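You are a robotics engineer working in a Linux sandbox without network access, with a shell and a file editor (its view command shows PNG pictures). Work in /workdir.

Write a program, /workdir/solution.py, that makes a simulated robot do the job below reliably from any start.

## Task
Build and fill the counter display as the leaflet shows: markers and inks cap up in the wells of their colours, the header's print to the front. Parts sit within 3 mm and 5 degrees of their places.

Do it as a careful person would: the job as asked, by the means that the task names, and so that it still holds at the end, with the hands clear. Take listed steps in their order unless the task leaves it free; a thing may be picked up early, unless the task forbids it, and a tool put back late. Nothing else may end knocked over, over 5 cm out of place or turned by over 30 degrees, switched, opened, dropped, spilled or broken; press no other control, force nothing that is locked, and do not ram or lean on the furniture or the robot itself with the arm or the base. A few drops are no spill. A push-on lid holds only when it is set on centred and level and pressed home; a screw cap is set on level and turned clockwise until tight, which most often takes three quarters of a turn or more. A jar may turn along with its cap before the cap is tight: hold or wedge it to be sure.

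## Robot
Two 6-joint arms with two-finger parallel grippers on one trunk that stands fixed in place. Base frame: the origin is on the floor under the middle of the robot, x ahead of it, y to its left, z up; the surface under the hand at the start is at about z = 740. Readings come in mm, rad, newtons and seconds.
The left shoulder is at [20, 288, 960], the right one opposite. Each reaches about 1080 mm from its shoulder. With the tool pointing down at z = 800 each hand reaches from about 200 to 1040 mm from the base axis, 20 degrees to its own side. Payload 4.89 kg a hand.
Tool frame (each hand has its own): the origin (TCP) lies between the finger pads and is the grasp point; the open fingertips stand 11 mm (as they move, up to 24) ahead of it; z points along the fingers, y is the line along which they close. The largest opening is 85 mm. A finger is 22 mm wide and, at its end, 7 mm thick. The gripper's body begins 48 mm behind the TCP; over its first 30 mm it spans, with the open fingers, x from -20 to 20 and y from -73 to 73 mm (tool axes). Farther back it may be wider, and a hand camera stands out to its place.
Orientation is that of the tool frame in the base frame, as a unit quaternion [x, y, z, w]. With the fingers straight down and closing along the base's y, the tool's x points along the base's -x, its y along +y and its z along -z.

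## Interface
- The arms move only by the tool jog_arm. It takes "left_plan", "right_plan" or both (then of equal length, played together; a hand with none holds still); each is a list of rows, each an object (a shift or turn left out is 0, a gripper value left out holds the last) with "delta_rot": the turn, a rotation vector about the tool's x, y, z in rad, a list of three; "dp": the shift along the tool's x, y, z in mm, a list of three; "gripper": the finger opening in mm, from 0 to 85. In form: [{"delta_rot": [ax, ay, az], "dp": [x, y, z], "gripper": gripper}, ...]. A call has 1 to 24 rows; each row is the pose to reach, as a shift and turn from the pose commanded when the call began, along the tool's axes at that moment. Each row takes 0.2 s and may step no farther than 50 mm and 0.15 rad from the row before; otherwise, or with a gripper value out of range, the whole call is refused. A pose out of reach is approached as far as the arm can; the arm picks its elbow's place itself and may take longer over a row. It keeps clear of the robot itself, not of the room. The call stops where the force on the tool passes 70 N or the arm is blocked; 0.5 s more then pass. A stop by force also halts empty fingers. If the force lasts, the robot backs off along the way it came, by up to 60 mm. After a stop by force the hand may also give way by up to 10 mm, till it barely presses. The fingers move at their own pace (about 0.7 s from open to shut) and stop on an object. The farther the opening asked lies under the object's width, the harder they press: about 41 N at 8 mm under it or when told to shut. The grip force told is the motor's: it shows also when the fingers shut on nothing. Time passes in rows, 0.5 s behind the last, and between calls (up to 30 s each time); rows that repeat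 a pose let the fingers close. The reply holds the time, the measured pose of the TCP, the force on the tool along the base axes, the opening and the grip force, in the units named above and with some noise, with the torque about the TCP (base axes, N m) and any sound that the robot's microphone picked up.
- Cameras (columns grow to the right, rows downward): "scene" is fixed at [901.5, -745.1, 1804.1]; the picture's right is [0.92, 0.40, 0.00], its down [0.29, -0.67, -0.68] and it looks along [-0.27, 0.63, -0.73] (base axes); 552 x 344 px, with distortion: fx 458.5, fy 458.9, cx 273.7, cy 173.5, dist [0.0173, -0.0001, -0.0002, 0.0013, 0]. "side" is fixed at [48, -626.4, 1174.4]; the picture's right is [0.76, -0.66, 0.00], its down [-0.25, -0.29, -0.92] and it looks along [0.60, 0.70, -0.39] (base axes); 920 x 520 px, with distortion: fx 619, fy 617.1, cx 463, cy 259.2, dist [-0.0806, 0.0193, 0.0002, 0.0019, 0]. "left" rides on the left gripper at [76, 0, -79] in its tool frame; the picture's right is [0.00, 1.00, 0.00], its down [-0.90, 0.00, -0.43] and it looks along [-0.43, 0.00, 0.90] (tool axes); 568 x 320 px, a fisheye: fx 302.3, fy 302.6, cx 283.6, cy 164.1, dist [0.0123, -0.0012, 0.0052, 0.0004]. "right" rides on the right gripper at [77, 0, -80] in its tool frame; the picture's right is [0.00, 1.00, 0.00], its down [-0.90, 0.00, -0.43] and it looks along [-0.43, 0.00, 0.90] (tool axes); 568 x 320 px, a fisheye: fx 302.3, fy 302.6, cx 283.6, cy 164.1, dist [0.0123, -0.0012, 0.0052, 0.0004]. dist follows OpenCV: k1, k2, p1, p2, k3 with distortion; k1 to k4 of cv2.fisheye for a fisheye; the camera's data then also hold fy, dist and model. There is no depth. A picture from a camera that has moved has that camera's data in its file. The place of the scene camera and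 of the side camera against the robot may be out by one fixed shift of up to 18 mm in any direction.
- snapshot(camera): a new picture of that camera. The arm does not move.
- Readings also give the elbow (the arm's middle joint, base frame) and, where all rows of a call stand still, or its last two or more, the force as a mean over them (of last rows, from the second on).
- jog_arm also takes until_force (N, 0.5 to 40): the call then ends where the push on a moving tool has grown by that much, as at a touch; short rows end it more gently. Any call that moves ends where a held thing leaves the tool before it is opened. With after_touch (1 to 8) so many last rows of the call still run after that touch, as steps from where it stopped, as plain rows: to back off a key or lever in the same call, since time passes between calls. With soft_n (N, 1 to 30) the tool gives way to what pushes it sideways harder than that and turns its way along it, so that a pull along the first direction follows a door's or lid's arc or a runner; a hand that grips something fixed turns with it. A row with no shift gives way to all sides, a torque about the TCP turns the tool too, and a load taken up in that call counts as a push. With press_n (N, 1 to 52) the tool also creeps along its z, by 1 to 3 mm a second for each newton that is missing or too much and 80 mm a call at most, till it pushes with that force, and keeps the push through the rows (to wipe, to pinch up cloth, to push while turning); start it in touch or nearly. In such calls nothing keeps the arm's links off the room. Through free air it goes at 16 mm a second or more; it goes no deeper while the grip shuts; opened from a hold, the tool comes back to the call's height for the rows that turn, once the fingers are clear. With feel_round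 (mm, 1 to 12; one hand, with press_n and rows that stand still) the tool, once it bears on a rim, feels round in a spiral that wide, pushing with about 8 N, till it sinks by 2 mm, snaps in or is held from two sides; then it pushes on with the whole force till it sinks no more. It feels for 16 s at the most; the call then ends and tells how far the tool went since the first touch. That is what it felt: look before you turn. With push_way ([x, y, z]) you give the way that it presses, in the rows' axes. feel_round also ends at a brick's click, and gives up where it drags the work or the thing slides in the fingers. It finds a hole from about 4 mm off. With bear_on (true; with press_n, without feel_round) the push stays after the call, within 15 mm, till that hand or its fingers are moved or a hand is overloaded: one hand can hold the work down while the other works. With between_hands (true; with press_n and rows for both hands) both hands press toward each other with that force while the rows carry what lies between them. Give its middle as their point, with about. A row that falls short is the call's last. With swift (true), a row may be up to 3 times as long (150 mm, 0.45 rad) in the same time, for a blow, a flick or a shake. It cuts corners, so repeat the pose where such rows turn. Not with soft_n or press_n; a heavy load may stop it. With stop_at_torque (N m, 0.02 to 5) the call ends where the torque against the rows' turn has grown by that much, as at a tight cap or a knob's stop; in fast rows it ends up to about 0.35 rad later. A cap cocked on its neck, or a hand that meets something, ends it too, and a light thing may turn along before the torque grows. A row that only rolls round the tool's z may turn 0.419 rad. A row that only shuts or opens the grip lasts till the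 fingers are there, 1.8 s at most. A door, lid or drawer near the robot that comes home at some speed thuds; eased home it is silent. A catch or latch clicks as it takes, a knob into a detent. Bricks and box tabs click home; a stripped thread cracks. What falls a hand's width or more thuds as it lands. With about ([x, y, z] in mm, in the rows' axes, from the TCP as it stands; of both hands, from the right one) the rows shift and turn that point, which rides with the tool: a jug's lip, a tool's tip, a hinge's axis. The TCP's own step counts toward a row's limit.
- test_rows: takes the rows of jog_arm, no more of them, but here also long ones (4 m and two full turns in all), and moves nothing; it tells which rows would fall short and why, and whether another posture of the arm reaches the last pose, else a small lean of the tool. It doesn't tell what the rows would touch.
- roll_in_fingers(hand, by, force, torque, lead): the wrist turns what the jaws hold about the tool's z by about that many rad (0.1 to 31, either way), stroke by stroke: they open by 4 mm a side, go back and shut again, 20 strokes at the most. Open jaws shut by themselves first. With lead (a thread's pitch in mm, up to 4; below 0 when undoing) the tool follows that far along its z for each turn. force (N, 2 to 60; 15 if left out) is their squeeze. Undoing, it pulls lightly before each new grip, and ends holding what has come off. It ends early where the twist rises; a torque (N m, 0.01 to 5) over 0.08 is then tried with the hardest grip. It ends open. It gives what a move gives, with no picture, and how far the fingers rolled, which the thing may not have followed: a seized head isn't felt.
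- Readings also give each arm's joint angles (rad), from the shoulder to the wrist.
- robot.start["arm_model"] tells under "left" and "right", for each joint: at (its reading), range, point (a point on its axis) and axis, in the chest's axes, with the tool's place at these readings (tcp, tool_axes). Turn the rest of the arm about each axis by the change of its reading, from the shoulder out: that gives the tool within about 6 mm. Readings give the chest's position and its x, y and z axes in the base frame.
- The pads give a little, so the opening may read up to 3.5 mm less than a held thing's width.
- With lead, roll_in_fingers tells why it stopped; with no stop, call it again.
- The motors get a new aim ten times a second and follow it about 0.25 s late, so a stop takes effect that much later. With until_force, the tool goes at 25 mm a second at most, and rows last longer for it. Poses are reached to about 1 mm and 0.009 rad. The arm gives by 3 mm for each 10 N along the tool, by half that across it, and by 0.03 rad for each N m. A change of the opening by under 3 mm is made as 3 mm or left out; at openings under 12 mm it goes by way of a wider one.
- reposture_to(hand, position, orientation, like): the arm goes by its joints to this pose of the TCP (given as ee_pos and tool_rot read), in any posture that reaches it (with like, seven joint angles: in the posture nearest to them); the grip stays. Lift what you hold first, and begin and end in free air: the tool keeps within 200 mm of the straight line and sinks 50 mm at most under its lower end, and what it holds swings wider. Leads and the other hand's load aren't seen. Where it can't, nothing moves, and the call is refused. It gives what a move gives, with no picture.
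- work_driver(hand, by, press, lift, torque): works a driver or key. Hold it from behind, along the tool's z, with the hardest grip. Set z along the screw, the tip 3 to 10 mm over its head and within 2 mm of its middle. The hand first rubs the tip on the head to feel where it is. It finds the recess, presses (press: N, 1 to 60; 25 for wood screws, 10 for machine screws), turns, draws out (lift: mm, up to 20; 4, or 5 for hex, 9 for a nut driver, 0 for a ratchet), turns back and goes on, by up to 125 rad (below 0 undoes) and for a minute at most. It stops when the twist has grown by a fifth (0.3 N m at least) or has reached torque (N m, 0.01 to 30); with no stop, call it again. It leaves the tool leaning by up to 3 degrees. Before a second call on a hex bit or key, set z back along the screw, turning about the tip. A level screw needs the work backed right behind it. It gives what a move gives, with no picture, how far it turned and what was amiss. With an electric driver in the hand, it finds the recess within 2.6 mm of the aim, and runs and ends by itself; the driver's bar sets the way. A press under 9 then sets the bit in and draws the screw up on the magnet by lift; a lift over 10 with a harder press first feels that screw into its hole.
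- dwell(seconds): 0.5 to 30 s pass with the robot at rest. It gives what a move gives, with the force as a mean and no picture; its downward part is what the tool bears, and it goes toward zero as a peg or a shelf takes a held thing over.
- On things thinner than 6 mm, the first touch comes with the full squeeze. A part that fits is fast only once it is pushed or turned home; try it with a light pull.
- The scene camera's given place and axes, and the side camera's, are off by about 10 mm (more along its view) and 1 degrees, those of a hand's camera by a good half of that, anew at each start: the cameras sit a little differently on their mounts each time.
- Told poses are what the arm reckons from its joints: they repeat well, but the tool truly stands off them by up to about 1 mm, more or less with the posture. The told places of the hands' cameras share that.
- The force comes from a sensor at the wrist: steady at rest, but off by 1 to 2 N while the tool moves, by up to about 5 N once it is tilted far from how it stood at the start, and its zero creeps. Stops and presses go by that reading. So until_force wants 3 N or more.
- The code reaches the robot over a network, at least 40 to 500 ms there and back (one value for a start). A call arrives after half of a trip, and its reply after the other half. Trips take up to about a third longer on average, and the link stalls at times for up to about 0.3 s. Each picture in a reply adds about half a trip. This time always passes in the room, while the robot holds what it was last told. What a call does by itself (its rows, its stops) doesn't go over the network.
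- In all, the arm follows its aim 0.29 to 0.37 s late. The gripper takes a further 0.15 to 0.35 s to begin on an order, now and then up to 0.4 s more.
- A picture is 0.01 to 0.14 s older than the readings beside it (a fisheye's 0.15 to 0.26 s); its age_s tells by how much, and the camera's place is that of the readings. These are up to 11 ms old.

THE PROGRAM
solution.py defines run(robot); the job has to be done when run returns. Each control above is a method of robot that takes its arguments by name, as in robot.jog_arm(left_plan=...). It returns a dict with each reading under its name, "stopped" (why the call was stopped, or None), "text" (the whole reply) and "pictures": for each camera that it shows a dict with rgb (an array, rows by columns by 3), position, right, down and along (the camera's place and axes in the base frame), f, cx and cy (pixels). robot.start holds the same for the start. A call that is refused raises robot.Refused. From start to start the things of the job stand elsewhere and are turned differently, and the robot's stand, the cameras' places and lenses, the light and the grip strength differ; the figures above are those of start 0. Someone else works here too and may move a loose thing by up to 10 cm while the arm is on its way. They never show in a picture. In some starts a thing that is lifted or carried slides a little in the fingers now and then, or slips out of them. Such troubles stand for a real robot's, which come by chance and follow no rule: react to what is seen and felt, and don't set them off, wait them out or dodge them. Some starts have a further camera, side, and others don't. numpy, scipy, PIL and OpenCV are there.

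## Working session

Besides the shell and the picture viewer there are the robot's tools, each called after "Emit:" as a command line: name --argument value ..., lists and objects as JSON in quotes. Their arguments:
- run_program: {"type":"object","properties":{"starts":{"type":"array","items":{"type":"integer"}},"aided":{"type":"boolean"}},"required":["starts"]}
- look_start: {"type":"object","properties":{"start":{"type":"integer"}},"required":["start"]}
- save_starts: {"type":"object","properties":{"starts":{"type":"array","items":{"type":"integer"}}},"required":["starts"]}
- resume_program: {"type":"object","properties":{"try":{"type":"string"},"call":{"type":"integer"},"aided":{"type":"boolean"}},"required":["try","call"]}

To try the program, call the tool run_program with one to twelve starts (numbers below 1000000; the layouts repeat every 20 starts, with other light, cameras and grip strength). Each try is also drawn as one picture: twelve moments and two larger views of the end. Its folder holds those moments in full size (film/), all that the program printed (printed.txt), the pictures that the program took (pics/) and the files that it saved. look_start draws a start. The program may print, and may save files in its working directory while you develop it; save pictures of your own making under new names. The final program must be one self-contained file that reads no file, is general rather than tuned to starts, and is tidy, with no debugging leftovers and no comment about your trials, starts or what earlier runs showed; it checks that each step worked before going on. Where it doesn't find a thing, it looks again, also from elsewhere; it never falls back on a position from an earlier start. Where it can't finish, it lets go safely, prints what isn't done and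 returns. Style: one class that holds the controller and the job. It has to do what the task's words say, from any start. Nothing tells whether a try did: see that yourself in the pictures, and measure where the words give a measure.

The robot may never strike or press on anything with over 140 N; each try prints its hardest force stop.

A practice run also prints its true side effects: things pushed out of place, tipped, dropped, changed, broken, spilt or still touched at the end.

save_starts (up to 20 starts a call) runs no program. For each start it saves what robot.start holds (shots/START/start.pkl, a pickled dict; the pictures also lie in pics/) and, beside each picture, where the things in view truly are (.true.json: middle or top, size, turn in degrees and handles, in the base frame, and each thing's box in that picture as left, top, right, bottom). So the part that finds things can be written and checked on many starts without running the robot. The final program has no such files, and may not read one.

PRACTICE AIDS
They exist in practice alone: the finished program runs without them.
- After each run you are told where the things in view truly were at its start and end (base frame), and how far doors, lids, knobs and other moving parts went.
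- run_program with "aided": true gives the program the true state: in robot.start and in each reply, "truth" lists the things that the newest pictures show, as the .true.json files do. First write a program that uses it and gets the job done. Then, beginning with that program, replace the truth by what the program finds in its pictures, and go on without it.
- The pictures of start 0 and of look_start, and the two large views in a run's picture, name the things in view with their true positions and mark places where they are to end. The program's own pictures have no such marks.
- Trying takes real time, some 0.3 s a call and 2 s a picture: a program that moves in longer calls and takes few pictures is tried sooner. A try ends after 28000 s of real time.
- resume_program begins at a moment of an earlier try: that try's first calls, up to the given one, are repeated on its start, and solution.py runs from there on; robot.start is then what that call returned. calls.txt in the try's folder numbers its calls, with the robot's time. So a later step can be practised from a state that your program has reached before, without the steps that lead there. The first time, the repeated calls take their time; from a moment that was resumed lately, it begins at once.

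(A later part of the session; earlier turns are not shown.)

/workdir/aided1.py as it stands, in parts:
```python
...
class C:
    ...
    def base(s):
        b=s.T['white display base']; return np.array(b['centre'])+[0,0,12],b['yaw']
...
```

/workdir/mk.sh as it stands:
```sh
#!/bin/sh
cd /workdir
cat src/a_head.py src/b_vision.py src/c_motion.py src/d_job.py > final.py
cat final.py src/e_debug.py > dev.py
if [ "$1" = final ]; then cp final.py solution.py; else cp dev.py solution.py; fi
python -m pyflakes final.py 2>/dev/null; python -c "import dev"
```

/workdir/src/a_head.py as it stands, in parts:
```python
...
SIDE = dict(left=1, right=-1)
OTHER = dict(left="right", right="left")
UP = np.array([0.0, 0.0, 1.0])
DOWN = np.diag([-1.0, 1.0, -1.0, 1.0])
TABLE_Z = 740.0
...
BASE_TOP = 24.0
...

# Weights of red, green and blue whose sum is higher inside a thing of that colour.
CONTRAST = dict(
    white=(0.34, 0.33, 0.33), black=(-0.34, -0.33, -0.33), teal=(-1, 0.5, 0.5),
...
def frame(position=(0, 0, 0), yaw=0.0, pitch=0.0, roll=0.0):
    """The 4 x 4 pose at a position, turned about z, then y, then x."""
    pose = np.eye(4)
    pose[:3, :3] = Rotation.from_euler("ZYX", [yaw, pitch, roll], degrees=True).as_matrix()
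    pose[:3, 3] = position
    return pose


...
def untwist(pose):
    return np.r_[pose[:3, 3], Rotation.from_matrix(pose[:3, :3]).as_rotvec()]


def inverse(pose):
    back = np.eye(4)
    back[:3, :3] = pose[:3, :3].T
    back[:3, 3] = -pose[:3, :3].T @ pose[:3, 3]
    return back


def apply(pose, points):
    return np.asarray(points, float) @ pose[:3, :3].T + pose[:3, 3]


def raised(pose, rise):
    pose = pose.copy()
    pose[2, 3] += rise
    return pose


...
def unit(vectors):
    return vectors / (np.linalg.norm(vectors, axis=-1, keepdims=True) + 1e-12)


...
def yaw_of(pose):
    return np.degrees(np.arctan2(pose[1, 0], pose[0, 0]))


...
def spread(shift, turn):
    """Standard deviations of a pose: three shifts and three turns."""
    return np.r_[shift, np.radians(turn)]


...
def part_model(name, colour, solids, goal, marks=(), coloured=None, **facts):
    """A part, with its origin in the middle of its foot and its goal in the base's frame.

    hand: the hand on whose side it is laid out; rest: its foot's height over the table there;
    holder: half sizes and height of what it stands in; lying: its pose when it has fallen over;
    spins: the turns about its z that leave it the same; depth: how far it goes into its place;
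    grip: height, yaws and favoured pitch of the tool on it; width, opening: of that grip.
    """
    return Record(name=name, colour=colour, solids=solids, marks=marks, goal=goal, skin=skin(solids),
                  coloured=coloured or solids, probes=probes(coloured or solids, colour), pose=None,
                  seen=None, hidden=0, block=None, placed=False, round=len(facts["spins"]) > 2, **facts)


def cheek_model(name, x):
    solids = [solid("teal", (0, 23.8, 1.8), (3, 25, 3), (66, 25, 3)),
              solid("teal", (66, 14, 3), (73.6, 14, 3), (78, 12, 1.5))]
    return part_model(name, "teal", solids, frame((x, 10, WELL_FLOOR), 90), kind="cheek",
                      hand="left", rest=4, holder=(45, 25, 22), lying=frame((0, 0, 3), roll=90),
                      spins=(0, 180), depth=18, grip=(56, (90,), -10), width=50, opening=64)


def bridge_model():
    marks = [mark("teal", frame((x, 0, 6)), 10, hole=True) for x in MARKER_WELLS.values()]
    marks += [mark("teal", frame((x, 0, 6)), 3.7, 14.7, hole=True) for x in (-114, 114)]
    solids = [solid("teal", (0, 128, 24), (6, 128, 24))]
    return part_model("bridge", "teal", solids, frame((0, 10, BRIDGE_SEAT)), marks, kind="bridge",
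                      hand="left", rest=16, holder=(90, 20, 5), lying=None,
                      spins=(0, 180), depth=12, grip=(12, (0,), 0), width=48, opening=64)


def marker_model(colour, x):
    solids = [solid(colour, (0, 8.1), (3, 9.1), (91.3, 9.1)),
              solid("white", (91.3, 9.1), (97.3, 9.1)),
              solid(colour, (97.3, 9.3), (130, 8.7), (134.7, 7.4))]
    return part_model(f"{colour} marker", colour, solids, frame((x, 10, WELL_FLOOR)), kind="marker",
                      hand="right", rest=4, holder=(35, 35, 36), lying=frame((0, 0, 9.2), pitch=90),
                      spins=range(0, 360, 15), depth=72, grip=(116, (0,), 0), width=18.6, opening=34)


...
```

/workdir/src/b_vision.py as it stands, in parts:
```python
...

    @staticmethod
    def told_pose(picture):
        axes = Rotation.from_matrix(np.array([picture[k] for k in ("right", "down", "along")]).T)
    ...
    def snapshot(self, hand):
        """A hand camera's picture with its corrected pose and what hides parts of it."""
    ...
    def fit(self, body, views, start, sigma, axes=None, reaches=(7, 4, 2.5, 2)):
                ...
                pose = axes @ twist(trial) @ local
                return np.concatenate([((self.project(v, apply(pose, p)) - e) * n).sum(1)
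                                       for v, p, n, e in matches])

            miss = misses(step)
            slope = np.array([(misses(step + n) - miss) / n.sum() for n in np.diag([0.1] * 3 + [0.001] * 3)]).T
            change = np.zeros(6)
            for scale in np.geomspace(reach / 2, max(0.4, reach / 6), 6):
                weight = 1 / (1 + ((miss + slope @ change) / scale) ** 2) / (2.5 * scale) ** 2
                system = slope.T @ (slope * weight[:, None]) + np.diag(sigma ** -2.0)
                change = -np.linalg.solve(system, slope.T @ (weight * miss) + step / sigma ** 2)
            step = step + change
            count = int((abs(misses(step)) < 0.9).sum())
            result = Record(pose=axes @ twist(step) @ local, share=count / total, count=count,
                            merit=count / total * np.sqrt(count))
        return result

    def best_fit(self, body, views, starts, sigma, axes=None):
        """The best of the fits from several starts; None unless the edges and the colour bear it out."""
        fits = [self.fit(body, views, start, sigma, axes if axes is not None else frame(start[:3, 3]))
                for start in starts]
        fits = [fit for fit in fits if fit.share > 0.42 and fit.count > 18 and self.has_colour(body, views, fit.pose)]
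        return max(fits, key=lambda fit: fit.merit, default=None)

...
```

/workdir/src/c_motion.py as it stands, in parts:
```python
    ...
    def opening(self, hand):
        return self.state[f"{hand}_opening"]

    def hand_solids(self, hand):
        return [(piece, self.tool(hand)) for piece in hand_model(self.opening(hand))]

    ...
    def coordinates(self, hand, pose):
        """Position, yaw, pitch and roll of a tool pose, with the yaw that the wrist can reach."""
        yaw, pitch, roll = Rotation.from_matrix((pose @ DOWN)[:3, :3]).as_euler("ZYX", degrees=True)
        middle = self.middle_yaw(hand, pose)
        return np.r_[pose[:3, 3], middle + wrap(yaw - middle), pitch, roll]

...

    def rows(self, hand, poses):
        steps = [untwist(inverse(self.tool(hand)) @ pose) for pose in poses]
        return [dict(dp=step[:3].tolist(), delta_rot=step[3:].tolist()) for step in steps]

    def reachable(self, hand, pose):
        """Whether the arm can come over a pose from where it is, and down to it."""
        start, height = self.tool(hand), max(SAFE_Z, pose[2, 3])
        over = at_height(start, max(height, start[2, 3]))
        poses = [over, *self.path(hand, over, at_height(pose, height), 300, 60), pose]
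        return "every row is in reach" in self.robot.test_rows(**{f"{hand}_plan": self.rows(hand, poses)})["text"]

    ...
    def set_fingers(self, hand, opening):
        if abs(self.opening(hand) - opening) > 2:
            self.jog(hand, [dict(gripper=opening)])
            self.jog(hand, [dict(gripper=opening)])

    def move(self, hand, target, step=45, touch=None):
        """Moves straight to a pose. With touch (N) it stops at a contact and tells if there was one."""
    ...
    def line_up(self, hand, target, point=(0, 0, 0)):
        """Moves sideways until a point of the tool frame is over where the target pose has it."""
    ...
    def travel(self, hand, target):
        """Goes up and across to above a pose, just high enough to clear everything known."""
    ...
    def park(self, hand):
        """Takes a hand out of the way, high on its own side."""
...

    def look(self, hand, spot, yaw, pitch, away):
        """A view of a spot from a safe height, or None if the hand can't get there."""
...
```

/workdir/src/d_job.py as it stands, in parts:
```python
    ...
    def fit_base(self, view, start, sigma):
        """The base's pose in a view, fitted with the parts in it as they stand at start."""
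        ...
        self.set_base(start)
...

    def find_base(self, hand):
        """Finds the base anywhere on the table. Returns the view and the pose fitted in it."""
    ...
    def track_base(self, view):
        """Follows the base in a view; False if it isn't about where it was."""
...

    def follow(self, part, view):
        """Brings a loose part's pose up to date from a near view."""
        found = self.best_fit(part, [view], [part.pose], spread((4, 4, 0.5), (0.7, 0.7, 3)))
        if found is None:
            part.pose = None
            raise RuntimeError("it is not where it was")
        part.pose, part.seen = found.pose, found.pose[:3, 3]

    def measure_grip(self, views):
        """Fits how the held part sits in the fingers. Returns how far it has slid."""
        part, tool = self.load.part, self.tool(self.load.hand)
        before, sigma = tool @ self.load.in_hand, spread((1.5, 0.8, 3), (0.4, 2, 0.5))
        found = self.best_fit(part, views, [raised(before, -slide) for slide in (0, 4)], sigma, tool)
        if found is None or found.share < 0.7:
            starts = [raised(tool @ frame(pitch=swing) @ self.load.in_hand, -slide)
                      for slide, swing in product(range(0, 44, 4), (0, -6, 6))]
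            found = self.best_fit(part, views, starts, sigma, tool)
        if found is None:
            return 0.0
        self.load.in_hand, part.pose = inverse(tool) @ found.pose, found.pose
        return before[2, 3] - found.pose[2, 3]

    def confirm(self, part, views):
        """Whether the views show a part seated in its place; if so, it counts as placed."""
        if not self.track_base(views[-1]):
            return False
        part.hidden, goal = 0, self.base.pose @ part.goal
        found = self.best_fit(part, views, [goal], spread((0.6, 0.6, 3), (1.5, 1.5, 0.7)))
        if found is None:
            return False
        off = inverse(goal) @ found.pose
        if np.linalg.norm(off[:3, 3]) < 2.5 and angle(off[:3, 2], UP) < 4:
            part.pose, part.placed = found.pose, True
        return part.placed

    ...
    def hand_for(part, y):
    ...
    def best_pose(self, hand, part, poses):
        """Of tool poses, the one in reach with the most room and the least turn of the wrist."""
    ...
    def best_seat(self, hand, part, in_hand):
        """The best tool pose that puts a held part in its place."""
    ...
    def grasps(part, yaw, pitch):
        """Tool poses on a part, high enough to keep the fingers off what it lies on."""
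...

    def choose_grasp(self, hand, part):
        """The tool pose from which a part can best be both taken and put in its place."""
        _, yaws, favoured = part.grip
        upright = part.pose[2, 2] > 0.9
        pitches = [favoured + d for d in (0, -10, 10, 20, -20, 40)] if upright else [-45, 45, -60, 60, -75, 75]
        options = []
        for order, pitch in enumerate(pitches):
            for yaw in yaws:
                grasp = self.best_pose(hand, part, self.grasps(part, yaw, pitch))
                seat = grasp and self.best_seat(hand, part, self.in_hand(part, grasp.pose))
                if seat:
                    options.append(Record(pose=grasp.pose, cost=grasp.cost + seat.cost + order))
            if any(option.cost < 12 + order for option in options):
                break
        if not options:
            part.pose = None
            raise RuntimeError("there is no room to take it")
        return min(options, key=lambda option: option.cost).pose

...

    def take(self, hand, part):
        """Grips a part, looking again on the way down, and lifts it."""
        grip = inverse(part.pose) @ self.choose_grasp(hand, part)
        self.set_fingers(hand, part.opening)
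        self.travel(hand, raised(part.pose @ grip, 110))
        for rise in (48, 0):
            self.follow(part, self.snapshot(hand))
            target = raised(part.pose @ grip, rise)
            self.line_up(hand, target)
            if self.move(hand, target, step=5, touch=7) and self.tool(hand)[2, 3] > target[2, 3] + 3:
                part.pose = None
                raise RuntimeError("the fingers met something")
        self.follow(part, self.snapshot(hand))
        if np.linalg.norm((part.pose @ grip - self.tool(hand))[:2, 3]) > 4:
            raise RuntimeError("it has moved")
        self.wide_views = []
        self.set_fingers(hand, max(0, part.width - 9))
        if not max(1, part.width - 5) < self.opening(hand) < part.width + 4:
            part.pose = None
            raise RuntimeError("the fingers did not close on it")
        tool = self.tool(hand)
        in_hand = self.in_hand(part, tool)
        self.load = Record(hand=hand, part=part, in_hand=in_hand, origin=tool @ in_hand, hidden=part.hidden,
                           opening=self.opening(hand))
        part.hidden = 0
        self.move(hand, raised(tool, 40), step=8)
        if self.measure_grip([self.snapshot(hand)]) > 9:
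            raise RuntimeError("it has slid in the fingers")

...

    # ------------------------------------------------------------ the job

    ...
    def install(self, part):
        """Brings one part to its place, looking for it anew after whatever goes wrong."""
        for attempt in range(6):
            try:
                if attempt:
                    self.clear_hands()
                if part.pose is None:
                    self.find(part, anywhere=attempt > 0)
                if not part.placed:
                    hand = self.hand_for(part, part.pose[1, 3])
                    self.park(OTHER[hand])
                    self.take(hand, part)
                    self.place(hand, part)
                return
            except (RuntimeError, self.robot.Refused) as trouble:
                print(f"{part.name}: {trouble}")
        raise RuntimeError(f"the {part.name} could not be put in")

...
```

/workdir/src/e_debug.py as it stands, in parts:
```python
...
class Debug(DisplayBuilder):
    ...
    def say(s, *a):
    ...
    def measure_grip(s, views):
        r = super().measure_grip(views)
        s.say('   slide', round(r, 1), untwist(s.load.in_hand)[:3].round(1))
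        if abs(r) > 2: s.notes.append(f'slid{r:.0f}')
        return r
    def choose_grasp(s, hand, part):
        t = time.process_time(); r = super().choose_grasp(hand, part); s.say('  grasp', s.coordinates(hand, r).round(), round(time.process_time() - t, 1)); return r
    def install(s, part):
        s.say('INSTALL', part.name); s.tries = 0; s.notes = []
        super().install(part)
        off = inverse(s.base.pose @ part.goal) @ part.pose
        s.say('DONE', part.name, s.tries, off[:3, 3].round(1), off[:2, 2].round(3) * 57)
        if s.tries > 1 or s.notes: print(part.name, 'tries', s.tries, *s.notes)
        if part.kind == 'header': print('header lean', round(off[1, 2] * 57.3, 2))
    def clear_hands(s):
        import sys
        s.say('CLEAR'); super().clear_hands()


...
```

```bash
cd /workdir && python - <<'E'
def sub(path, old, new, count=1):
    s=open(path).read(); assert s.count(old)>=1,(path,old); open(path,'w').write(s.replace(old,new) if count==0 else s.replace(old,new,count))
def between(path,a,b,new):
    s=open(path).read(); i=s.index(a); j=s.index(b,i); open(path,'w').write(s[:i]+new+s[j:])
A,B,C,D='src/a_head.py','src/b_vision.py','src/c_motion.py','src/d_job.py'
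sub(A,"depth: how far it goes into its place;","rims: its heights over its seat where it\n    enters an opening;")
sub(A,"opening;\n    grip: height, yaws and favoured pitch of the tool on it; width, opening: of that grip.","opening; grip: height, yaws and favoured pitch of the tool on it; width, opening: of\n    that grip.")
sub(A,"depth=18","rims=(18,)",0); sub(A,"depth=12","rims=(12,)"); sub(A,"depth=72","rims=(18, 72)")
sub(B,"                weight = 1 / (1 + ((miss + slope @ change) / scale) ** 2) / (2.5 * scale) ** 2\n",
"                weight = min(1, 70 / len(miss)) / (1 + ((miss + slope @ change) / scale) ** 2) / (2.5 * scale) ** 2\n")
between(C,"    def rows(","    def reachable(",'''    def rows(self, hand, poses):
        """Poses as rows, with rotation vectors that run on past half a turn."""
        rows, turn = [], np.zeros(3)
        for pose in poses:
            step = untwist(inverse(self.tool(hand)) @ pose)
            turn = min((step[3:], step[3:] - 2 * np.pi * unit(step[3:])), key=lambda v: np.linalg.norm(v - turn))
            rows.append(dict(dp=step[:3].tolist(), delta_rot=turn.tolist()))
        return rows

''')
sub(C,'''    def hand_solids(''','''    def upward_force(self, hand):
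        return self.state[f"{hand}_contact_force"][2]

    def hand_solids(''')
between(D,"    def follow(","    def confirm(",'''    def follow(self, part, view):
        """Brings a loose part's pose up to date from a near view. The header shows only edge-on."""
        sigma = spread((0.3, 4, 0.5), (1, 0.2, 3)) if part.kind == "header" else spread((4, 4, 0.5), (0.5, 0.5, 3))
        found = self.best_fit(part, [view], [part.pose], sigma, frame(part.pose[:3, 3], yaw_of(part.pose)))
        if found is None:
            part.pose = None
            raise RuntimeError("it is not where it was")
        part.pose, part.seen = found.pose, found.pose[:3, 3]

    def measure_grip(self, views):
        """Fits how the held part sits in the fingers. Returns how far it has slid down in them.

        The hand's own camera shows a slide, but it takes a second one to show a swing.
        """
        load, tool = self.load, self.tool(self.load.hand)
        axes, gripped = frame(tool[:3, 3], yaw_of(tool @ DOWN)), tool @ load.gripped
        slid = gripped[2, 3] - (tool @ load.in_hand)[2, 3]
        swings = (0,) if len(views) == 1 else (0, -6, 6)
        sigma = spread((0.4, 0.6, 2), (0.4, 0.4, 0.5)) if len(views) == 1 else spread((3, 1, 3), (0.6, 3, 0.6))
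        starts = [raised(tool @ frame(pitch=swing) @ load.gripped, -slide)
                  for slide, swing in product(range(0, 44, 4), swings)]
        found = self.best_fit(load.part, views, [raised(gripped, -slid)], sigma, axes)
        other = self.best_fit(load.part, views, starts, sigma, axes)
        if other and (found is None or other.merit > 1.15 * found.merit):
            found = other
        if found:
            load.in_hand, load.part.pose = inverse(tool) @ found.pose, found.pose
            if len(views) > 1:
                load.gripped = load.in_hand
        return gripped[2, 3] - load.part.pose[2, 3]

''')
sub(D,"if np.linalg.norm(off[:3, 3]) < 2.5 and angle","if np.linalg.norm(off[:2, 3]) < 2.5 and -5 < off[2, 3] < 3 and angle")
between(D,"    def choose_grasp(","    @staticmethod\n    def in_hand",'''    def choose_grasp(self, part):
        """The hand and the tool pose with which a part can best be both taken and put in its place."""
        _, yaws, favoured = part.grip
        upright = part.pose[2, 2] > 0.9
        pitches = [favoured + d for d in (0, -10, 10, 20, -20, 40)] if upright else [-45, 45, -60, 60, -75, 75]
        first = self.hand_for(part, part.pose[1, 3])
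        for hand in (first, OTHER[first]):
            self.park(OTHER[hand])
            options = []
            for order, pitch in enumerate(pitches):
                for yaw in yaws:
                    grasp = self.best_pose(hand, part, self.grasps(part, yaw, pitch))
                    seat = grasp and self.best_seat(hand, part, self.in_hand(part, grasp.pose))
                    if seat:
                        options.append(Record(pose=grasp.pose, cost=grasp.cost + seat.cost + order))
                if any(option.cost < 12 + order for option in options):
                    break
            if options:
                return hand, min(options, key=lambda option: option.cost).pose
        part.pose = None
        raise RuntimeError("there is no room to take it")

''')
between(D,"    def take(","    # ------------------------------------------------------------ the job",'''    def take(self, part):
        """Grips a part, looking again on the way down, and lifts it."""
        hand, grasp = self.choose_grasp(part)
        grip = inverse(part.pose) @ grasp
        self.set_fingers(hand, part.opening)
        self.travel(hand, raised(grasp, 110))
        for rise in (48, 0):
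            self.follow(part, self.snapshot(hand))
            target = raised(part.pose @ grip, rise)
            self.line_up(hand, target)
            if self.move(hand, target, step=5, touch=7) and self.tool(hand)[2, 3] > target[2, 3] + 3:
                part.pose = None
                raise RuntimeError("the fingers met something")
        self.follow(part, self.snapshot(hand))
        if np.linalg.norm((part.pose @ grip - self.tool(hand))[:2, 3]) > 4:
            raise RuntimeError("it has moved")
        self.wide_views = []
        self.set_fingers(hand, max(0, part.width - 9))
        if not max(1, part.width - 5) < self.opening(hand) < part.width + 4:
            part.pose = None
            raise RuntimeError("the fingers did not close on it")
        tool = self.tool(hand)
        in_hand = self.in_hand(part, tool)
        self.load = Record(hand=hand, part=part, gripped=in_hand, in_hand=in_hand, taken_at=tool,
                           upright=part.pose[2, 2] > 0.995, hidden=part.hidden, opening=self.opening(hand))
        part.hidden = 0
        self.move(hand, raised(tool, 40), step=8)
        if self.measure_grip([self.snapshot(hand)]) > 9:
            raise RuntimeError("it has slid in the fingers")

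    def release(self):
        """Opens the fingers and draws the hand up."""
        load, self.load = self.load, None
        self.set_fingers(load.hand, load.part.opening)
        self.move(load.hand, raised(self.tool(load.hand), 55), step=12)

    def put_back(self):
        """Sets the held part down where it was taken from, feeling for its holder's opening."""
        load, hand = self.load, self.load.hand
        slid = max(0, (load.taken_at @ (load.gripped - load.in_hand))[2, 3])
        if np.linalg.norm((load.taken_at - self.tool(hand))[:2, 3]) > 12:
            self.travel(hand, raised(load.taken_at, 60))
        for offset in OFFSETS:
            target = load.taken_at @ frame(offset)
            self.line_up(hand, target)
            self.move(hand, raised(target, -4), step=2.5, touch=14)
            if self.tool(hand)[2, 3] < target[2, 3] + slid + 6 or offset == OFFSETS[-1]:
                break
            self.move(hand, raised(self.tool(hand), 8), step=4)
        load.part.seen, load.part.pose, load.part.hidden = load.part.pose[:3, 3], None, load.hidden
        self.release()

    def post_watcher(self, hand):
        """Sets the other hand's camera where it sees the held part from the side."""
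        watcher, goal = OTHER[hand], self.base.pose @ self.load.part.goal
        yaws = [-SIDE[watcher] * yaw for yaw in (30, 50, 70, 90, 110, 130)]
        across = {yaw: abs(np.sin(np.radians(yaw - yaw_of(self.tool(hand))))) for yaw in yaws}
        for yaw, pitch in product(sorted(yaws, key=across.get, reverse=True), (-28, -15)):
            if self.look(watcher, apply(goal, 60 * UP), yaw, pitch, 450) is not None:
                return [watcher]
        return []

    def views_of_base(self, hand, watchers):
        """Pictures by a hand and its watchers, lined up on the base; None if the base has moved off."""
        views = [self.snapshot(hand)]
        if not self.track_base(views[0]):
            return None
        for watcher in watchers:
            view = self.snapshot(watcher)
            found = self.fit_base(view, self.base.pose, spread((2, 2, 1), (0.1, 0.1, 0.5)))
            if found.share > 0.6:
                view.pose = self.base.pose @ inverse(found.pose) @ view.pose
                views.insert(0, view)
        return views

    def withdraw(self, rise, free_force):
        """Draws the held part back after a miss. If the base comes along, sets it down and lets go."""
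        hand, part = self.load.hand, self.load.part
        self.move(hand, raised(self.tool(hand), rise), step=4)
        if self.upward_force(hand) < free_force - 2:
            self.move(hand, raised(self.tool(hand), -rise - 8), step=2.5, touch=20)
            part.seen, part.pose = part.pose[:3, 3], None
            self.release()
            raise RuntimeError("it has jammed")

    def insert(self, spin, watchers):
        """Lowers the held part into its place, feeling for the opening. False if the base has moved off."""
        load, hand, part = self.load, self.load.hand, self.load.part

        def seat():
            return self.base.pose @ part.goal @ spin @ inverse(load.in_hand)

        def height():
            return self.tool(hand)[2, 3] - seat()[2, 3]

        def sight():
            views = self.views_of_base(hand, watchers)
            if views:
                self.measure_grip(views)
            return views is not None

        if not sight():
            return False
        rim = part.rims[-1]
        self.line_up(hand, seat(), load.in_hand[:3, 3])
        self.move(hand, raised(seat(), rim + 5), step=5, touch=8)
        for offset in OFFSETS[:1] + OFFSETS:
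            if not sight():
                return False
            if height() < rim + 2:
                self.move(hand, raised(self.tool(hand), rim + 5 - height()), step=4)
            target = seat() @ frame(offset)
            self.line_up(hand, target, load.in_hand[:3, 3])
            free_force = self.upward_force(hand)
            self.move(hand, raised(target, -5), step=2.5, touch=13)
            if height() < 4 or sight() and height() < 4:
                return True
            rim = min((rim for rim in part.rims if rim > height() - 5), default=height())
            self.withdraw(max(4, rim + 5 - height()), free_force)
            watchers += [] if watchers else self.post_watcher(hand)
        raise RuntimeError("it does not go in")

    def place(self):
        """Carries the held part over its place, seats it, lets go and checks it."""
        load, hand, part = self.load, self.load.hand, self.load.part
        for _ in range(3):
            seat = self.best_seat(hand, part, load.in_hand)
            if seat is None:
                raise RuntimeError("there is no room to put it in")
            goal = self.base.pose @ part.goal
            spin = inverse(goal) @ seat.pose @ load.in_hand
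            tops = [apply(other.pose, other.skin)[:, 2].max() for other in self.parts if other.placed]
            self.travel(hand, raised(seat.pose, max(tops, default=TABLE_Z + BASE_TOP) + 35 - goal[2, 3]))
            watchers = self.post_watcher(hand) if part.kind == "header" or not load.upright else []
            if self.insert(spin, watchers):
                break
            self.move(hand, raised(self.tool(hand), 80), step=10)
            self.find_base(OTHER[hand])
            self.park(OTHER[hand])
        else:
            raise RuntimeError("the base does not stay put")
        if part.kind == "header":
            self.release_upright(watchers)
        else:
            self.release()
            self.check_placed(hand, part, watchers)

    def check_placed(self, hand, part, watchers):
        if not self.confirm(part, self.views_of_base(hand, watchers) or [self.snapshot(hand)]):
            part.seen, part.pose = part.pose[:3, 3], None
            raise RuntimeError("it does not show in its place")

    def release_upright(self, watchers):
        """Lets go of a tall part right over its slot, and rights it again if it tips to one side."""
        load, hand, part = self.load, self.load.hand, self.load.part
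        for attempt in range(4):
            upright = self.base.pose @ part.goal @ inverse(load.in_hand)
            self.line_up(hand, upright)
            if attempt:
                self.move(hand, upright, step=5, touch=7)
                self.set_fingers(hand, 0)
                self.line_up(hand, upright)
            self.load, part.placed = load, False
            self.release()
            self.check_placed(hand, part, watchers)
            if abs((inverse(self.base.pose) @ part.pose)[1, 2]) < np.radians(1):
                break

''')
sub(D,'''                    hand = self.hand_for(part, part.pose[1, 3])
                    self.park(OTHER[hand])
                    self.take(hand, part)
                    self.place(hand, part)
''','''                    self.take(part)
                    self.place()
''')
sub(A,"\n# Weights of red","""
# Sideways shifts with which a part is tried in its opening.
OFFSETS = ((0, 0, 0), (1.3, 0, 0), (-1.3, 0, 0), (0, 1.3, 0), (0, -1.3, 0), (2.4, 0, 0), (-2.4, 0, 0))

# Weights of red""")
E='src/e_debug.py'
sub(E,"def choose_grasp(s, hand, part):\n        t = time.process_time(); r = super().choose_grasp(hand, part); s.say('  grasp', s.coordinates(hand, r).round(), round(time.process_time() - t, 1)); return r",
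"def choose_grasp(s, part):\n        t = time.process_time(); r = super().choose_grasp(part); s.say('  grasp', r[0], s.coordinates(*r).round(), round(time.process_time() - t, 1)); return r")
sub(E,"        if abs(r) > 2: s.notes.append(f'slid{r:.0f}')","        if abs(r) > 3: s.notes.append(f'slid{r:.0f}')")
sub(E,"    def clear_hands(s):","""    def check_placed(s, hand, part, watchers):
        super().check_placed(hand, part, watchers)
        if part.kind == 'header': s.notes.append(f'lean{(inverse(s.base.pose) @ part.pose)[1, 2] * 57.3:.1f}')
    def clear_hands(s):""")
sub(E,"        if part.kind == 'header': print('header lean', round(off[1, 2] * 57.3, 2))\n","")
E
./mk.sh; sed -n '/def part_model/,/return Record/p' src/a_head.py
```

```text
def part_model(name, colour, solids, goal, marks=(), coloured=None, **facts):
    """A part, with its origin in the middle of its foot and its goal in the base's frame.

    hand: the hand on whose side it is laid out; rest: its foot's height over the table there;
    holder: half sizes and height of what it stands in; lying: its pose when it has fallen over;
    spins: the turns about its z that leave it the same; rims: its heights over its seat where it
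    enters an opening; grip: height, yaws and favoured pitch of the tool on it; width, opening: of
    that grip.
    """
    return Record(name=name, colour=colour, solids=solids, marks=marks, goal=goal, skin=skin(solids),
```

Emit:
run_program --starts '[9,17,26,31,33,38]' --aided true

```text
start 9: the program ran to its end; ended at 873 s after 576 calls; force stops 0; side effects: none; picture: runs/011_start9/film.png
truly, at the start (base frame, mm): white display base middle [425.0, 29.0, 752.0], turned 75.0 degrees; teal side cheek middle [520.0, 395.0, 783.0], turned -90.0 degrees; teal side cheek middle [520.0, 305.0, 783.0], turned -90.0 degrees; printed header board middle [568.0, 350.0, 844.0], turned -90.0 degrees; teal marker bridge middle [380.0, 355.0, 759.0], turned -90.0 degrees; black refill marker middle [562.0, -240.0, 811.0], turned -90.0 degrees; blue refill marker middle [507.0, -295.0, 811.0], turned -90.0 degrees; green refill marker middle [507.0, -185.0, 811.0], turned -90.0 degrees; orange refill marker middle [562.0, -295.0, 811.0], turned -90.0 degrees; red refill marker middle [562.0, -185.0, 811.0], turned -90.0 degrees; purple refill marker middle [507.0, -240.0, 811.0], turned -90.0 degrees; black ink refill middle [407.0, -325.0, 777.0], turned -67.0 degrees; blue ink refill middle [361.0, -214.0, 777.0], turned -67.0 degrees; red ink refill middle [384.0, -269.0, 777.0], turned -67.0 degrees; ink bottle tray middle [384.0, -269.0, 746.0], turned -67.0 degrees; leaflet middle [767.0, -38.0, 873.0], turned -92.0 degrees
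truly, at the end (base frame, mm): white display base middle [424.0, 29.0, 752.0], turned 75.0 degrees; teal side cheek middle [444.0, 142.0, 785.0], turned 165.0 degrees; teal side cheek middle [385.0, -78.0, 785.0], turned 165.0 degrees; printed header board middle [367.0, 44.0, 846.0], turned 75.0 degrees; teal marker bridge middle [414.0, 31.0, 815.0], turned 75.0 degrees; black refill marker middle [392.0, -51.0, 813.0], turned -105.0 degrees; blue refill marker middle [401.0, -18.0, 813.0], turned 4.0 degrees; green refill marker middle [410.0, 14.0, 813.0], turned -67.0 degrees; orange refill marker middle [419.0, 47.0, 813.0], turned -30.0 degrees; red refill marker middle [428.0, 80.0, 813.0], turned -44.0 degrees; purple refill marker middle [437.0, 114.0, 813.0], turned -30.0 degrees; black ink refill middle [447.0, -39.0, 779.0], turned 126.0 degrees; blue ink refill middle [463.0, 20.0, 779.0], turned 93.0 degrees; red ink refill middle [478.0, 77.0, 779.0], turned 93.0 degrees; ink bottle tray middle [384.0, -269.0, 746.0], turned -67.0 degrees
header: it does not show in its place
header tries 2
The display is built and filled.

start 17: the program ran to its end; ended at 1638 s after 758 calls; force stops 0; side effects: none; picture: runs/011_start17/film.png
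truly, at the start (base frame, mm): white display base middle [572.0, 41.0, 752.0], turned 115.0 degrees; teal side cheek middle [570.0, 395.0, 783.0], turned -90.0 degrees; teal side cheek middle [570.0, 305.0, 783.0], turned -90.0 degrees; printed header board middle [618.0, 350.0, 844.0], turned -90.0 degrees; teal marker bridge middle [430.0, 355.0, 759.0], turned -90.0 degrees; black refill marker middle [613.0, -240.0, 811.0], turned -90.0 degrees; blue refill marker middle [558.0, -295.0, 811.0], turned -90.0 degrees; green refill marker middle [558.0, -185.0, 811.0], turned -90.0 degrees; orange refill marker middle [613.0, -295.0, 811.0], turned -90.0 degrees; red refill marker middle [613.0, -185.0, 811.0], turned -90.0 degrees; purple refill marker middle [558.0, -240.0, 811.0], turned -90.0 degrees; black ink refill middle [448.0, -309.0, 777.0], turned -88.0 degrees; blue ink refill middle [444.0, -189.0, 777.0], turned -88.0 degrees; red ink refill middle [446.0, -249.0, 777.0], turned -88.0 degrees; ink bottle tray middle [446.0, -249.0, 746.0], turned -88.0 degrees; leaflet middle [829.0, -33.0, 873.0], turned -94.0 degrees
truly, at the end (base frame, mm): white display base middle [571.0, 43.0, 752.0], turned 115.0 degrees; teal side cheek middle [514.0, 142.0, 785.0], turned -155.0 degrees; teal side cheek middle [610.0, -65.0, 785.0], turned -155.0 degrees; printed header board middle [618.0, 350.0, 844.0], turned -90.0 degrees; teal marker bridge middle [425.0, 354.0, 759.0], turned -90.0 degrees; black refill marker middle [613.0, -240.0, 811.0], turned -90.0 degrees; blue refill marker middle [558.0, -295.0, 811.0], turned -90.0 degrees; green refill marker middle [558.0, -185.0, 811.0], turned -90.0 degrees; orange refill marker middle [613.0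, -295.0, 811.0], turned -90.0 degrees; red refill marker middle [613.0, -185.0, 811.0], turned -90.0 degrees; purple refill marker middle [558.0, -240.0, 811.0], turned -90.0 degrees; black ink refill middle [448.0, -309.0, 777.0], turned -88.0 degrees; blue ink refill middle [444.0, -189.0, 777.0], turned -88.0 degrees; red ink refill middle [446.0, -249.0, 777.0], turned -88.0 degrees; ink bottle tray middle [446.0, -249.0, 746.0], turned -88.0 degrees
second cheek: it does not go in
second cheek tries 10
bridge: the base does not stay put
bridge: the base does not stay put
bridge: the base does not stay put
bridge: the base does not stay put
bridge: the base does not stay put
bridge: the base does not stay put
Stopped: the bridge could not be put in
Not done: bridge, black marker, blue marker, green marker, orange marker, red marker, purple marker, black ink, blue ink, red ink, header

start 26: the program ran to its end; ended at 892 s after 537 calls; force stops 0; side effects: none; picture: runs/011_start26/film.png
truly, at the start (base frame, mm): white display base middle [434.0, -29.0, 752.0], turned -6.0 degrees; teal side cheek middle [520.0, 345.0, 783.0], turned -90.0 degrees; teal side cheek middle [520.0, 255.0, 783.0], turned -90.0 degrees; printed header board middle [568.0, 300.0, 844.0], turned -90.0 degrees; teal marker bridge middle [380.0, 305.0, 759.0], turned -90.0 degrees; black refill marker middle [562.0, -290.0, 811.0], turned -90.0 degrees; blue refill marker middle [507.0, -345.0, 811.0], turned -90.0 degrees; green refill marker middle [507.0, -235.0, 811.0], turned -90.0 degrees; orange refill marker middle [562.0, -345.0, 811.0], turned -90.0 degrees; red refill marker middle [562.0, -235.0, 811.0], turned -90.0 degrees; purple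 refill marker middle [507.0, -290.0, 811.0], turned -90.0 degrees; black ink refill middle [329.0, -382.0, 777.0], turned -85.0 degrees; blue ink refill middle [319.0, -262.0, 777.0], turned -85.0 degrees; red ink refill middle [324.0, -322.0, 777.0], turned -85.0 degrees; leaflet middle [750.0, -102.0, 873.0], turned -84.0 degrees
truly, at the end (base frame, mm): white display base middle [435.0, -29.0, 752.0], turned -6.0 degrees; teal side cheek middle [549.0, -31.0, 785.0], turned -96.0 degrees; teal side cheek middle [322.0, -6.0, 785.0], turned -97.0 degrees; printed header board middle [441.0, 28.0, 846.0], turned -6.0 degrees; teal marker bridge middle [436.0, -19.0, 815.0], turned 174.0 degrees; black refill marker middle [351.0, -10.0, 813.0], turned -6.0 degrees; blue refill marker middle [385.0, -14.0, 813.0], turned -35.0 degrees; green refill marker middle [418.0, -18.0, 813.0], turned -126.0 degrees; orange refill marker middle [454.0, -21.0, 813.0], turned -81.0 degrees; red refill marker middle [486.0, -25.0, 813.0], turned -81.0 degrees; purple refill marker middle [519.0, -28.0, 813.0], turned -92.0 degrees; black ink refill middle [370.0, -62.0, 779.0], turned 73.0 degrees; blue ink refill middle [430.0, -68.0, 779.0], turned 23.0 degrees; red ink refill middle [490.0, -75.0, 779.0], turned 53.0 degrees; ink bottle tray middle [324.0, -322.0, 746.0], turned -85.0 degrees
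first cheek tries 1 slid5
bridge tries 1 slid5 slid5
header tries 1 lean0.8
The display is built and filled.

start 31: the program ran to its end; ended at 1285 s after 590 calls; force stops 0; side effects: none; picture: runs/011_start31/film.png
truly, at the start (base frame, mm): white display base middle [589.0, 18.0, 752.0], turned -86.0 degrees; teal side cheek middle [620.0, 345.0, 783.0], turned -90.0 degrees; teal side cheek middle [620.0, 255.0, 783.0], turned -90.0 degrees; printed header board middle [668.0, 300.0, 844.0], turned -90.0 degrees; teal marker bridge middle [480.0, 305.0, 759.0], turned -90.0 degrees; black refill marker middle [662.0, -290.0, 811.0], turned -90.0 degrees; blue refill marker middle [607.0, -345.0, 811.0], turned -90.0 degrees; green refill marker middle [607.0, -235.0, 811.0], turned -90.0 degrees; orange refill marker middle [662.0, -345.0, 811.0], turned -90.0 degrees; red refill marker middle [662.0, -235.0, 811.0], turned -90.0 degrees; purple refill marker middle [607.0, -290.0, 811.0], turned -90.0 degrees; black ink refill middle [481.0, -310.0, 777.0], turned -80.0 degrees; blue ink refill middle [461.0, -192.0, 777.0], turned -80.0 degrees; red ink refill middle [471.0, -251.0, 777.0], turned -80.0 degrees; ink bottle tray middle [471.0, -251.0, 746.0], turned -80.0 degrees; leaflet middle [851.0, 56.0, 873.0], turned -78.0 degrees
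truly, at the end (base frame, mm): white display base middle [589.0, 18.0, 752.0], turned -86.0 degrees; teal side cheek middle [592.0, 132.0, 785.0], turned -176.0 degrees; teal side cheek middle [607.0, -95.0, 785.0], turned -176.0 degrees; printed header board middle [668.0, 300.0, 844.0], turned -90.0 degrees; teal marker bridge middle [485.0, 304.0, 759.0], turned -90.0 degrees; black refill marker middle [662.0, -290.0, 811.0], turned -90.0 degrees; blue refill marker middle [607.0, -345.0, 811.0], turned -90.0 degrees; green refill marker middle [607.0, -235.0, 811.0], turned -90.0 degrees; orange refill marker middle [662.0, -345.0, 811.0], turned -90.0 degrees; red refill marker middle [662.0, -235.0, 811.0], turned -90.0 degrees; purple refill marker middle [607.0, -290.0, 811.0], turned -90.0 degrees; black ink refill middle [481.0, -310.0, 777.0], turned -80.0 degrees; blue ink refill middle [461.0, -192.0, 777.0], turned -80.0 degrees; red ink refill middle [471.0, -251.0, 777.0], turned -80.0 degrees; ink bottle tray middle [471.0, -251.0, 746.0], turned -80.0 degrees
bridge: the base does not stay put
bridge: the base does not stay put
bridge: the base does not stay put
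bridge: the base does not stay put
bridge: the base does not stay put
bridge: the base does not stay put
Stopped: the bridge could not be put in
Not done: bridge, black marker, blue marker, green marker, orange marker, red marker, purple marker, black ink, blue ink, red ink, header

start 33: the program ran to its end; ended at 879 s after 597 calls; force stops 0; side effects: none; picture: runs/011_start33/film.png
truly, at the start (base frame, mm): white display base middle [528.0, -33.0, 752.0], turned -5.0 degrees; teal side cheek middle [620.0, 395.0, 783.0], turned -90.0 degrees; teal side cheek middle [620.0, 305.0, 783.0], turned -90.0 degrees; printed header board middle [668.0, 350.0, 844.0], turned -90.0 degrees; teal marker bridge middle [480.0, 355.0, 759.0], turned -90.0 degrees; black refill marker middle [663.0, -240.0, 811.0], turned -90.0 degrees; blue refill marker middle [608.0, -295.0, 811.0], turned -90.0 degrees; green refill marker middle [608.0, -185.0, 811.0], turned -90.0 degrees; orange refill marker middle [663.0, -295.0, 811.0], turned -90.0 degrees; red refill marker middle [663.0, -185.0, 811.0], turned -90.0 degrees; purple refill marker middle [608.0, -240.0, 811.0], turned -90.0 degrees; black ink refill middle [527.0, -328.0, 777.0], turned -75.0 degrees; blue ink refill middle [495.0, -212.0, 777.0], turned -75.0 degrees; red ink refill middle [511.0, -270.0, 777.0], turned -75.0 degrees; leaflet middle [806.0, 137.0, 873.0], turned -87.0 degrees; ink bottle tray middle [511.0, -270.0, 746.0], turned -75.0 degrees
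truly, at the end (base frame, mm): white display base middle [529.0, -33.0, 752.0], turned -5.0 degrees; teal side cheek middle [643.0, -33.0, 785.0], turned -95.0 degrees; teal side cheek middle [416.0, -13.0, 785.0], turned -95.0 degrees; printed header board middle [535.0, 26.0, 846.0], turned -5.0 degrees; teal marker bridge middle [530.0, -23.0, 815.0], turned 175.0 degrees; black refill marker middle [445.0, -16.0, 813.0], turned -95.0 degrees; blue refill marker middle [478.0, -19.0, 813.0], turned -23.0 degrees; green refill marker middle [512.0, -21.0, 813.0], turned -126.0 degrees; orange refill marker middle [546.0, -25.0, 813.0], turned -79.0 degrees; red refill marker middle [580.0, -27.0, 813.0], turned -95.0 degrees; purple refill marker middle [613.0, -31.0, 813.0], turned -92.0 degrees; black ink refill middle [465.0, -68.0, 779.0], turned 40.0 degrees; blue ink refill middle [525.0, -73.0, 779.0], turned 3.0 degrees; red ink refill middle [585.0, -79.0, 779.0], turned 11.0 degrees; ink bottle tray middle [511.0, -270.0, 746.0], turned -75.0 degrees
header: it has slid in the fingers
header: it does not show in its place
header tries 2 slid28
The display is built and filled.

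start 38: the program ran to its end; ended at 1175 s after 611 calls; force stops 0; side effects: none; picture: runs/011_start38/film.png
truly, at the start (base frame, mm): white display base middle [452.0, 64.0, 752.0], turned -17.0 degrees; teal side cheek middle [470.0, 395.0, 783.0], turned -90.0 degrees; teal side cheek middle [470.0, 305.0, 783.0], turned -90.0 degrees; printed header board middle [518.0, 350.0, 844.0], turned -90.0 degrees; teal marker bridge middle [330.0, 355.0, 759.0], turned -90.0 degrees; black refill marker middle [513.0, -240.0, 811.0], turned -90.0 degrees; blue refill marker middle [458.0, -295.0, 811.0], turned -90.0 degrees; green refill marker middle [458.0, -185.0, 811.0], turned -90.0 degrees; orange refill marker middle [513.0, -295.0, 811.0], turned -90.0 degrees; red refill marker middle [513.0, -185.0, 811.0], turned -90.0 degrees; purple refill marker middle [458.0, -240.0, 811.0], turned -90.0 degrees; black ink refill middle [375.0, -221.0, 777.0], turned -64.0 degrees; blue ink refill middle [322.0, -113.0, 777.0], turned -64.0 degrees; red ink refill middle [348.0, -167.0, 777.0], turned -64.0 degrees; leaflet middle [732.0, -6.0, 873.0], turned -92.0 degrees
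truly, at the end (base frame, mm): white display base middle [452.0, 64.0, 752.0], turned -17.0 degrees; teal side cheek middle [564.0, 39.0, 785.0], turned -107.0 degrees; teal side cheek middle [346.0, 107.0, 785.0], turned -107.0 degrees; printed header board middle [518.0, 350.0, 844.0], turned -90.0 degrees; teal marker bridge middle [337.0, 356.0, 759.0], turned -92.0 degrees; black refill marker middle [513.0, -240.0, 811.0], turned -90.0 degrees; blue refill marker middle [458.0, -295.0, 811.0], turned -90.0 degrees; green refill marker middle [458.0, -185.0, 811.0], turned -90.0 degrees; orange refill marker middle [513.0, -295.0, 811.0], turned -90.0 degrees; red refill marker middle [513.0, -185.0, 811.0], turned -90.0 degrees; purple refill marker middle [458.0, -240.0, 811.0], turned -90.0 degrees; black ink refill middle [375.0, -221.0, 777.0], turned -64.0 degrees; blue ink refill middle [322.0, -113.0, 777.0], turned -64.0 degrees; red ink refill middle [348.0, -167.0, 777.0], turned -64.0 degrees; ink bottle tray middle [348.0, -167.0, 746.0], turned -64.0 degrees
bridge: the base does not stay put
bridge: the base does not stay put
bridge: the base does not stay put
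bridge: the base does not stay put
bridge: the base does not stay put
bridge: the base does not stay put
Stopped: the bridge could not be put in
Not done: bridge, black marker, blue marker, green marker, orange marker, red marker, purple marker, black ink, blue ink, red ink, header
```

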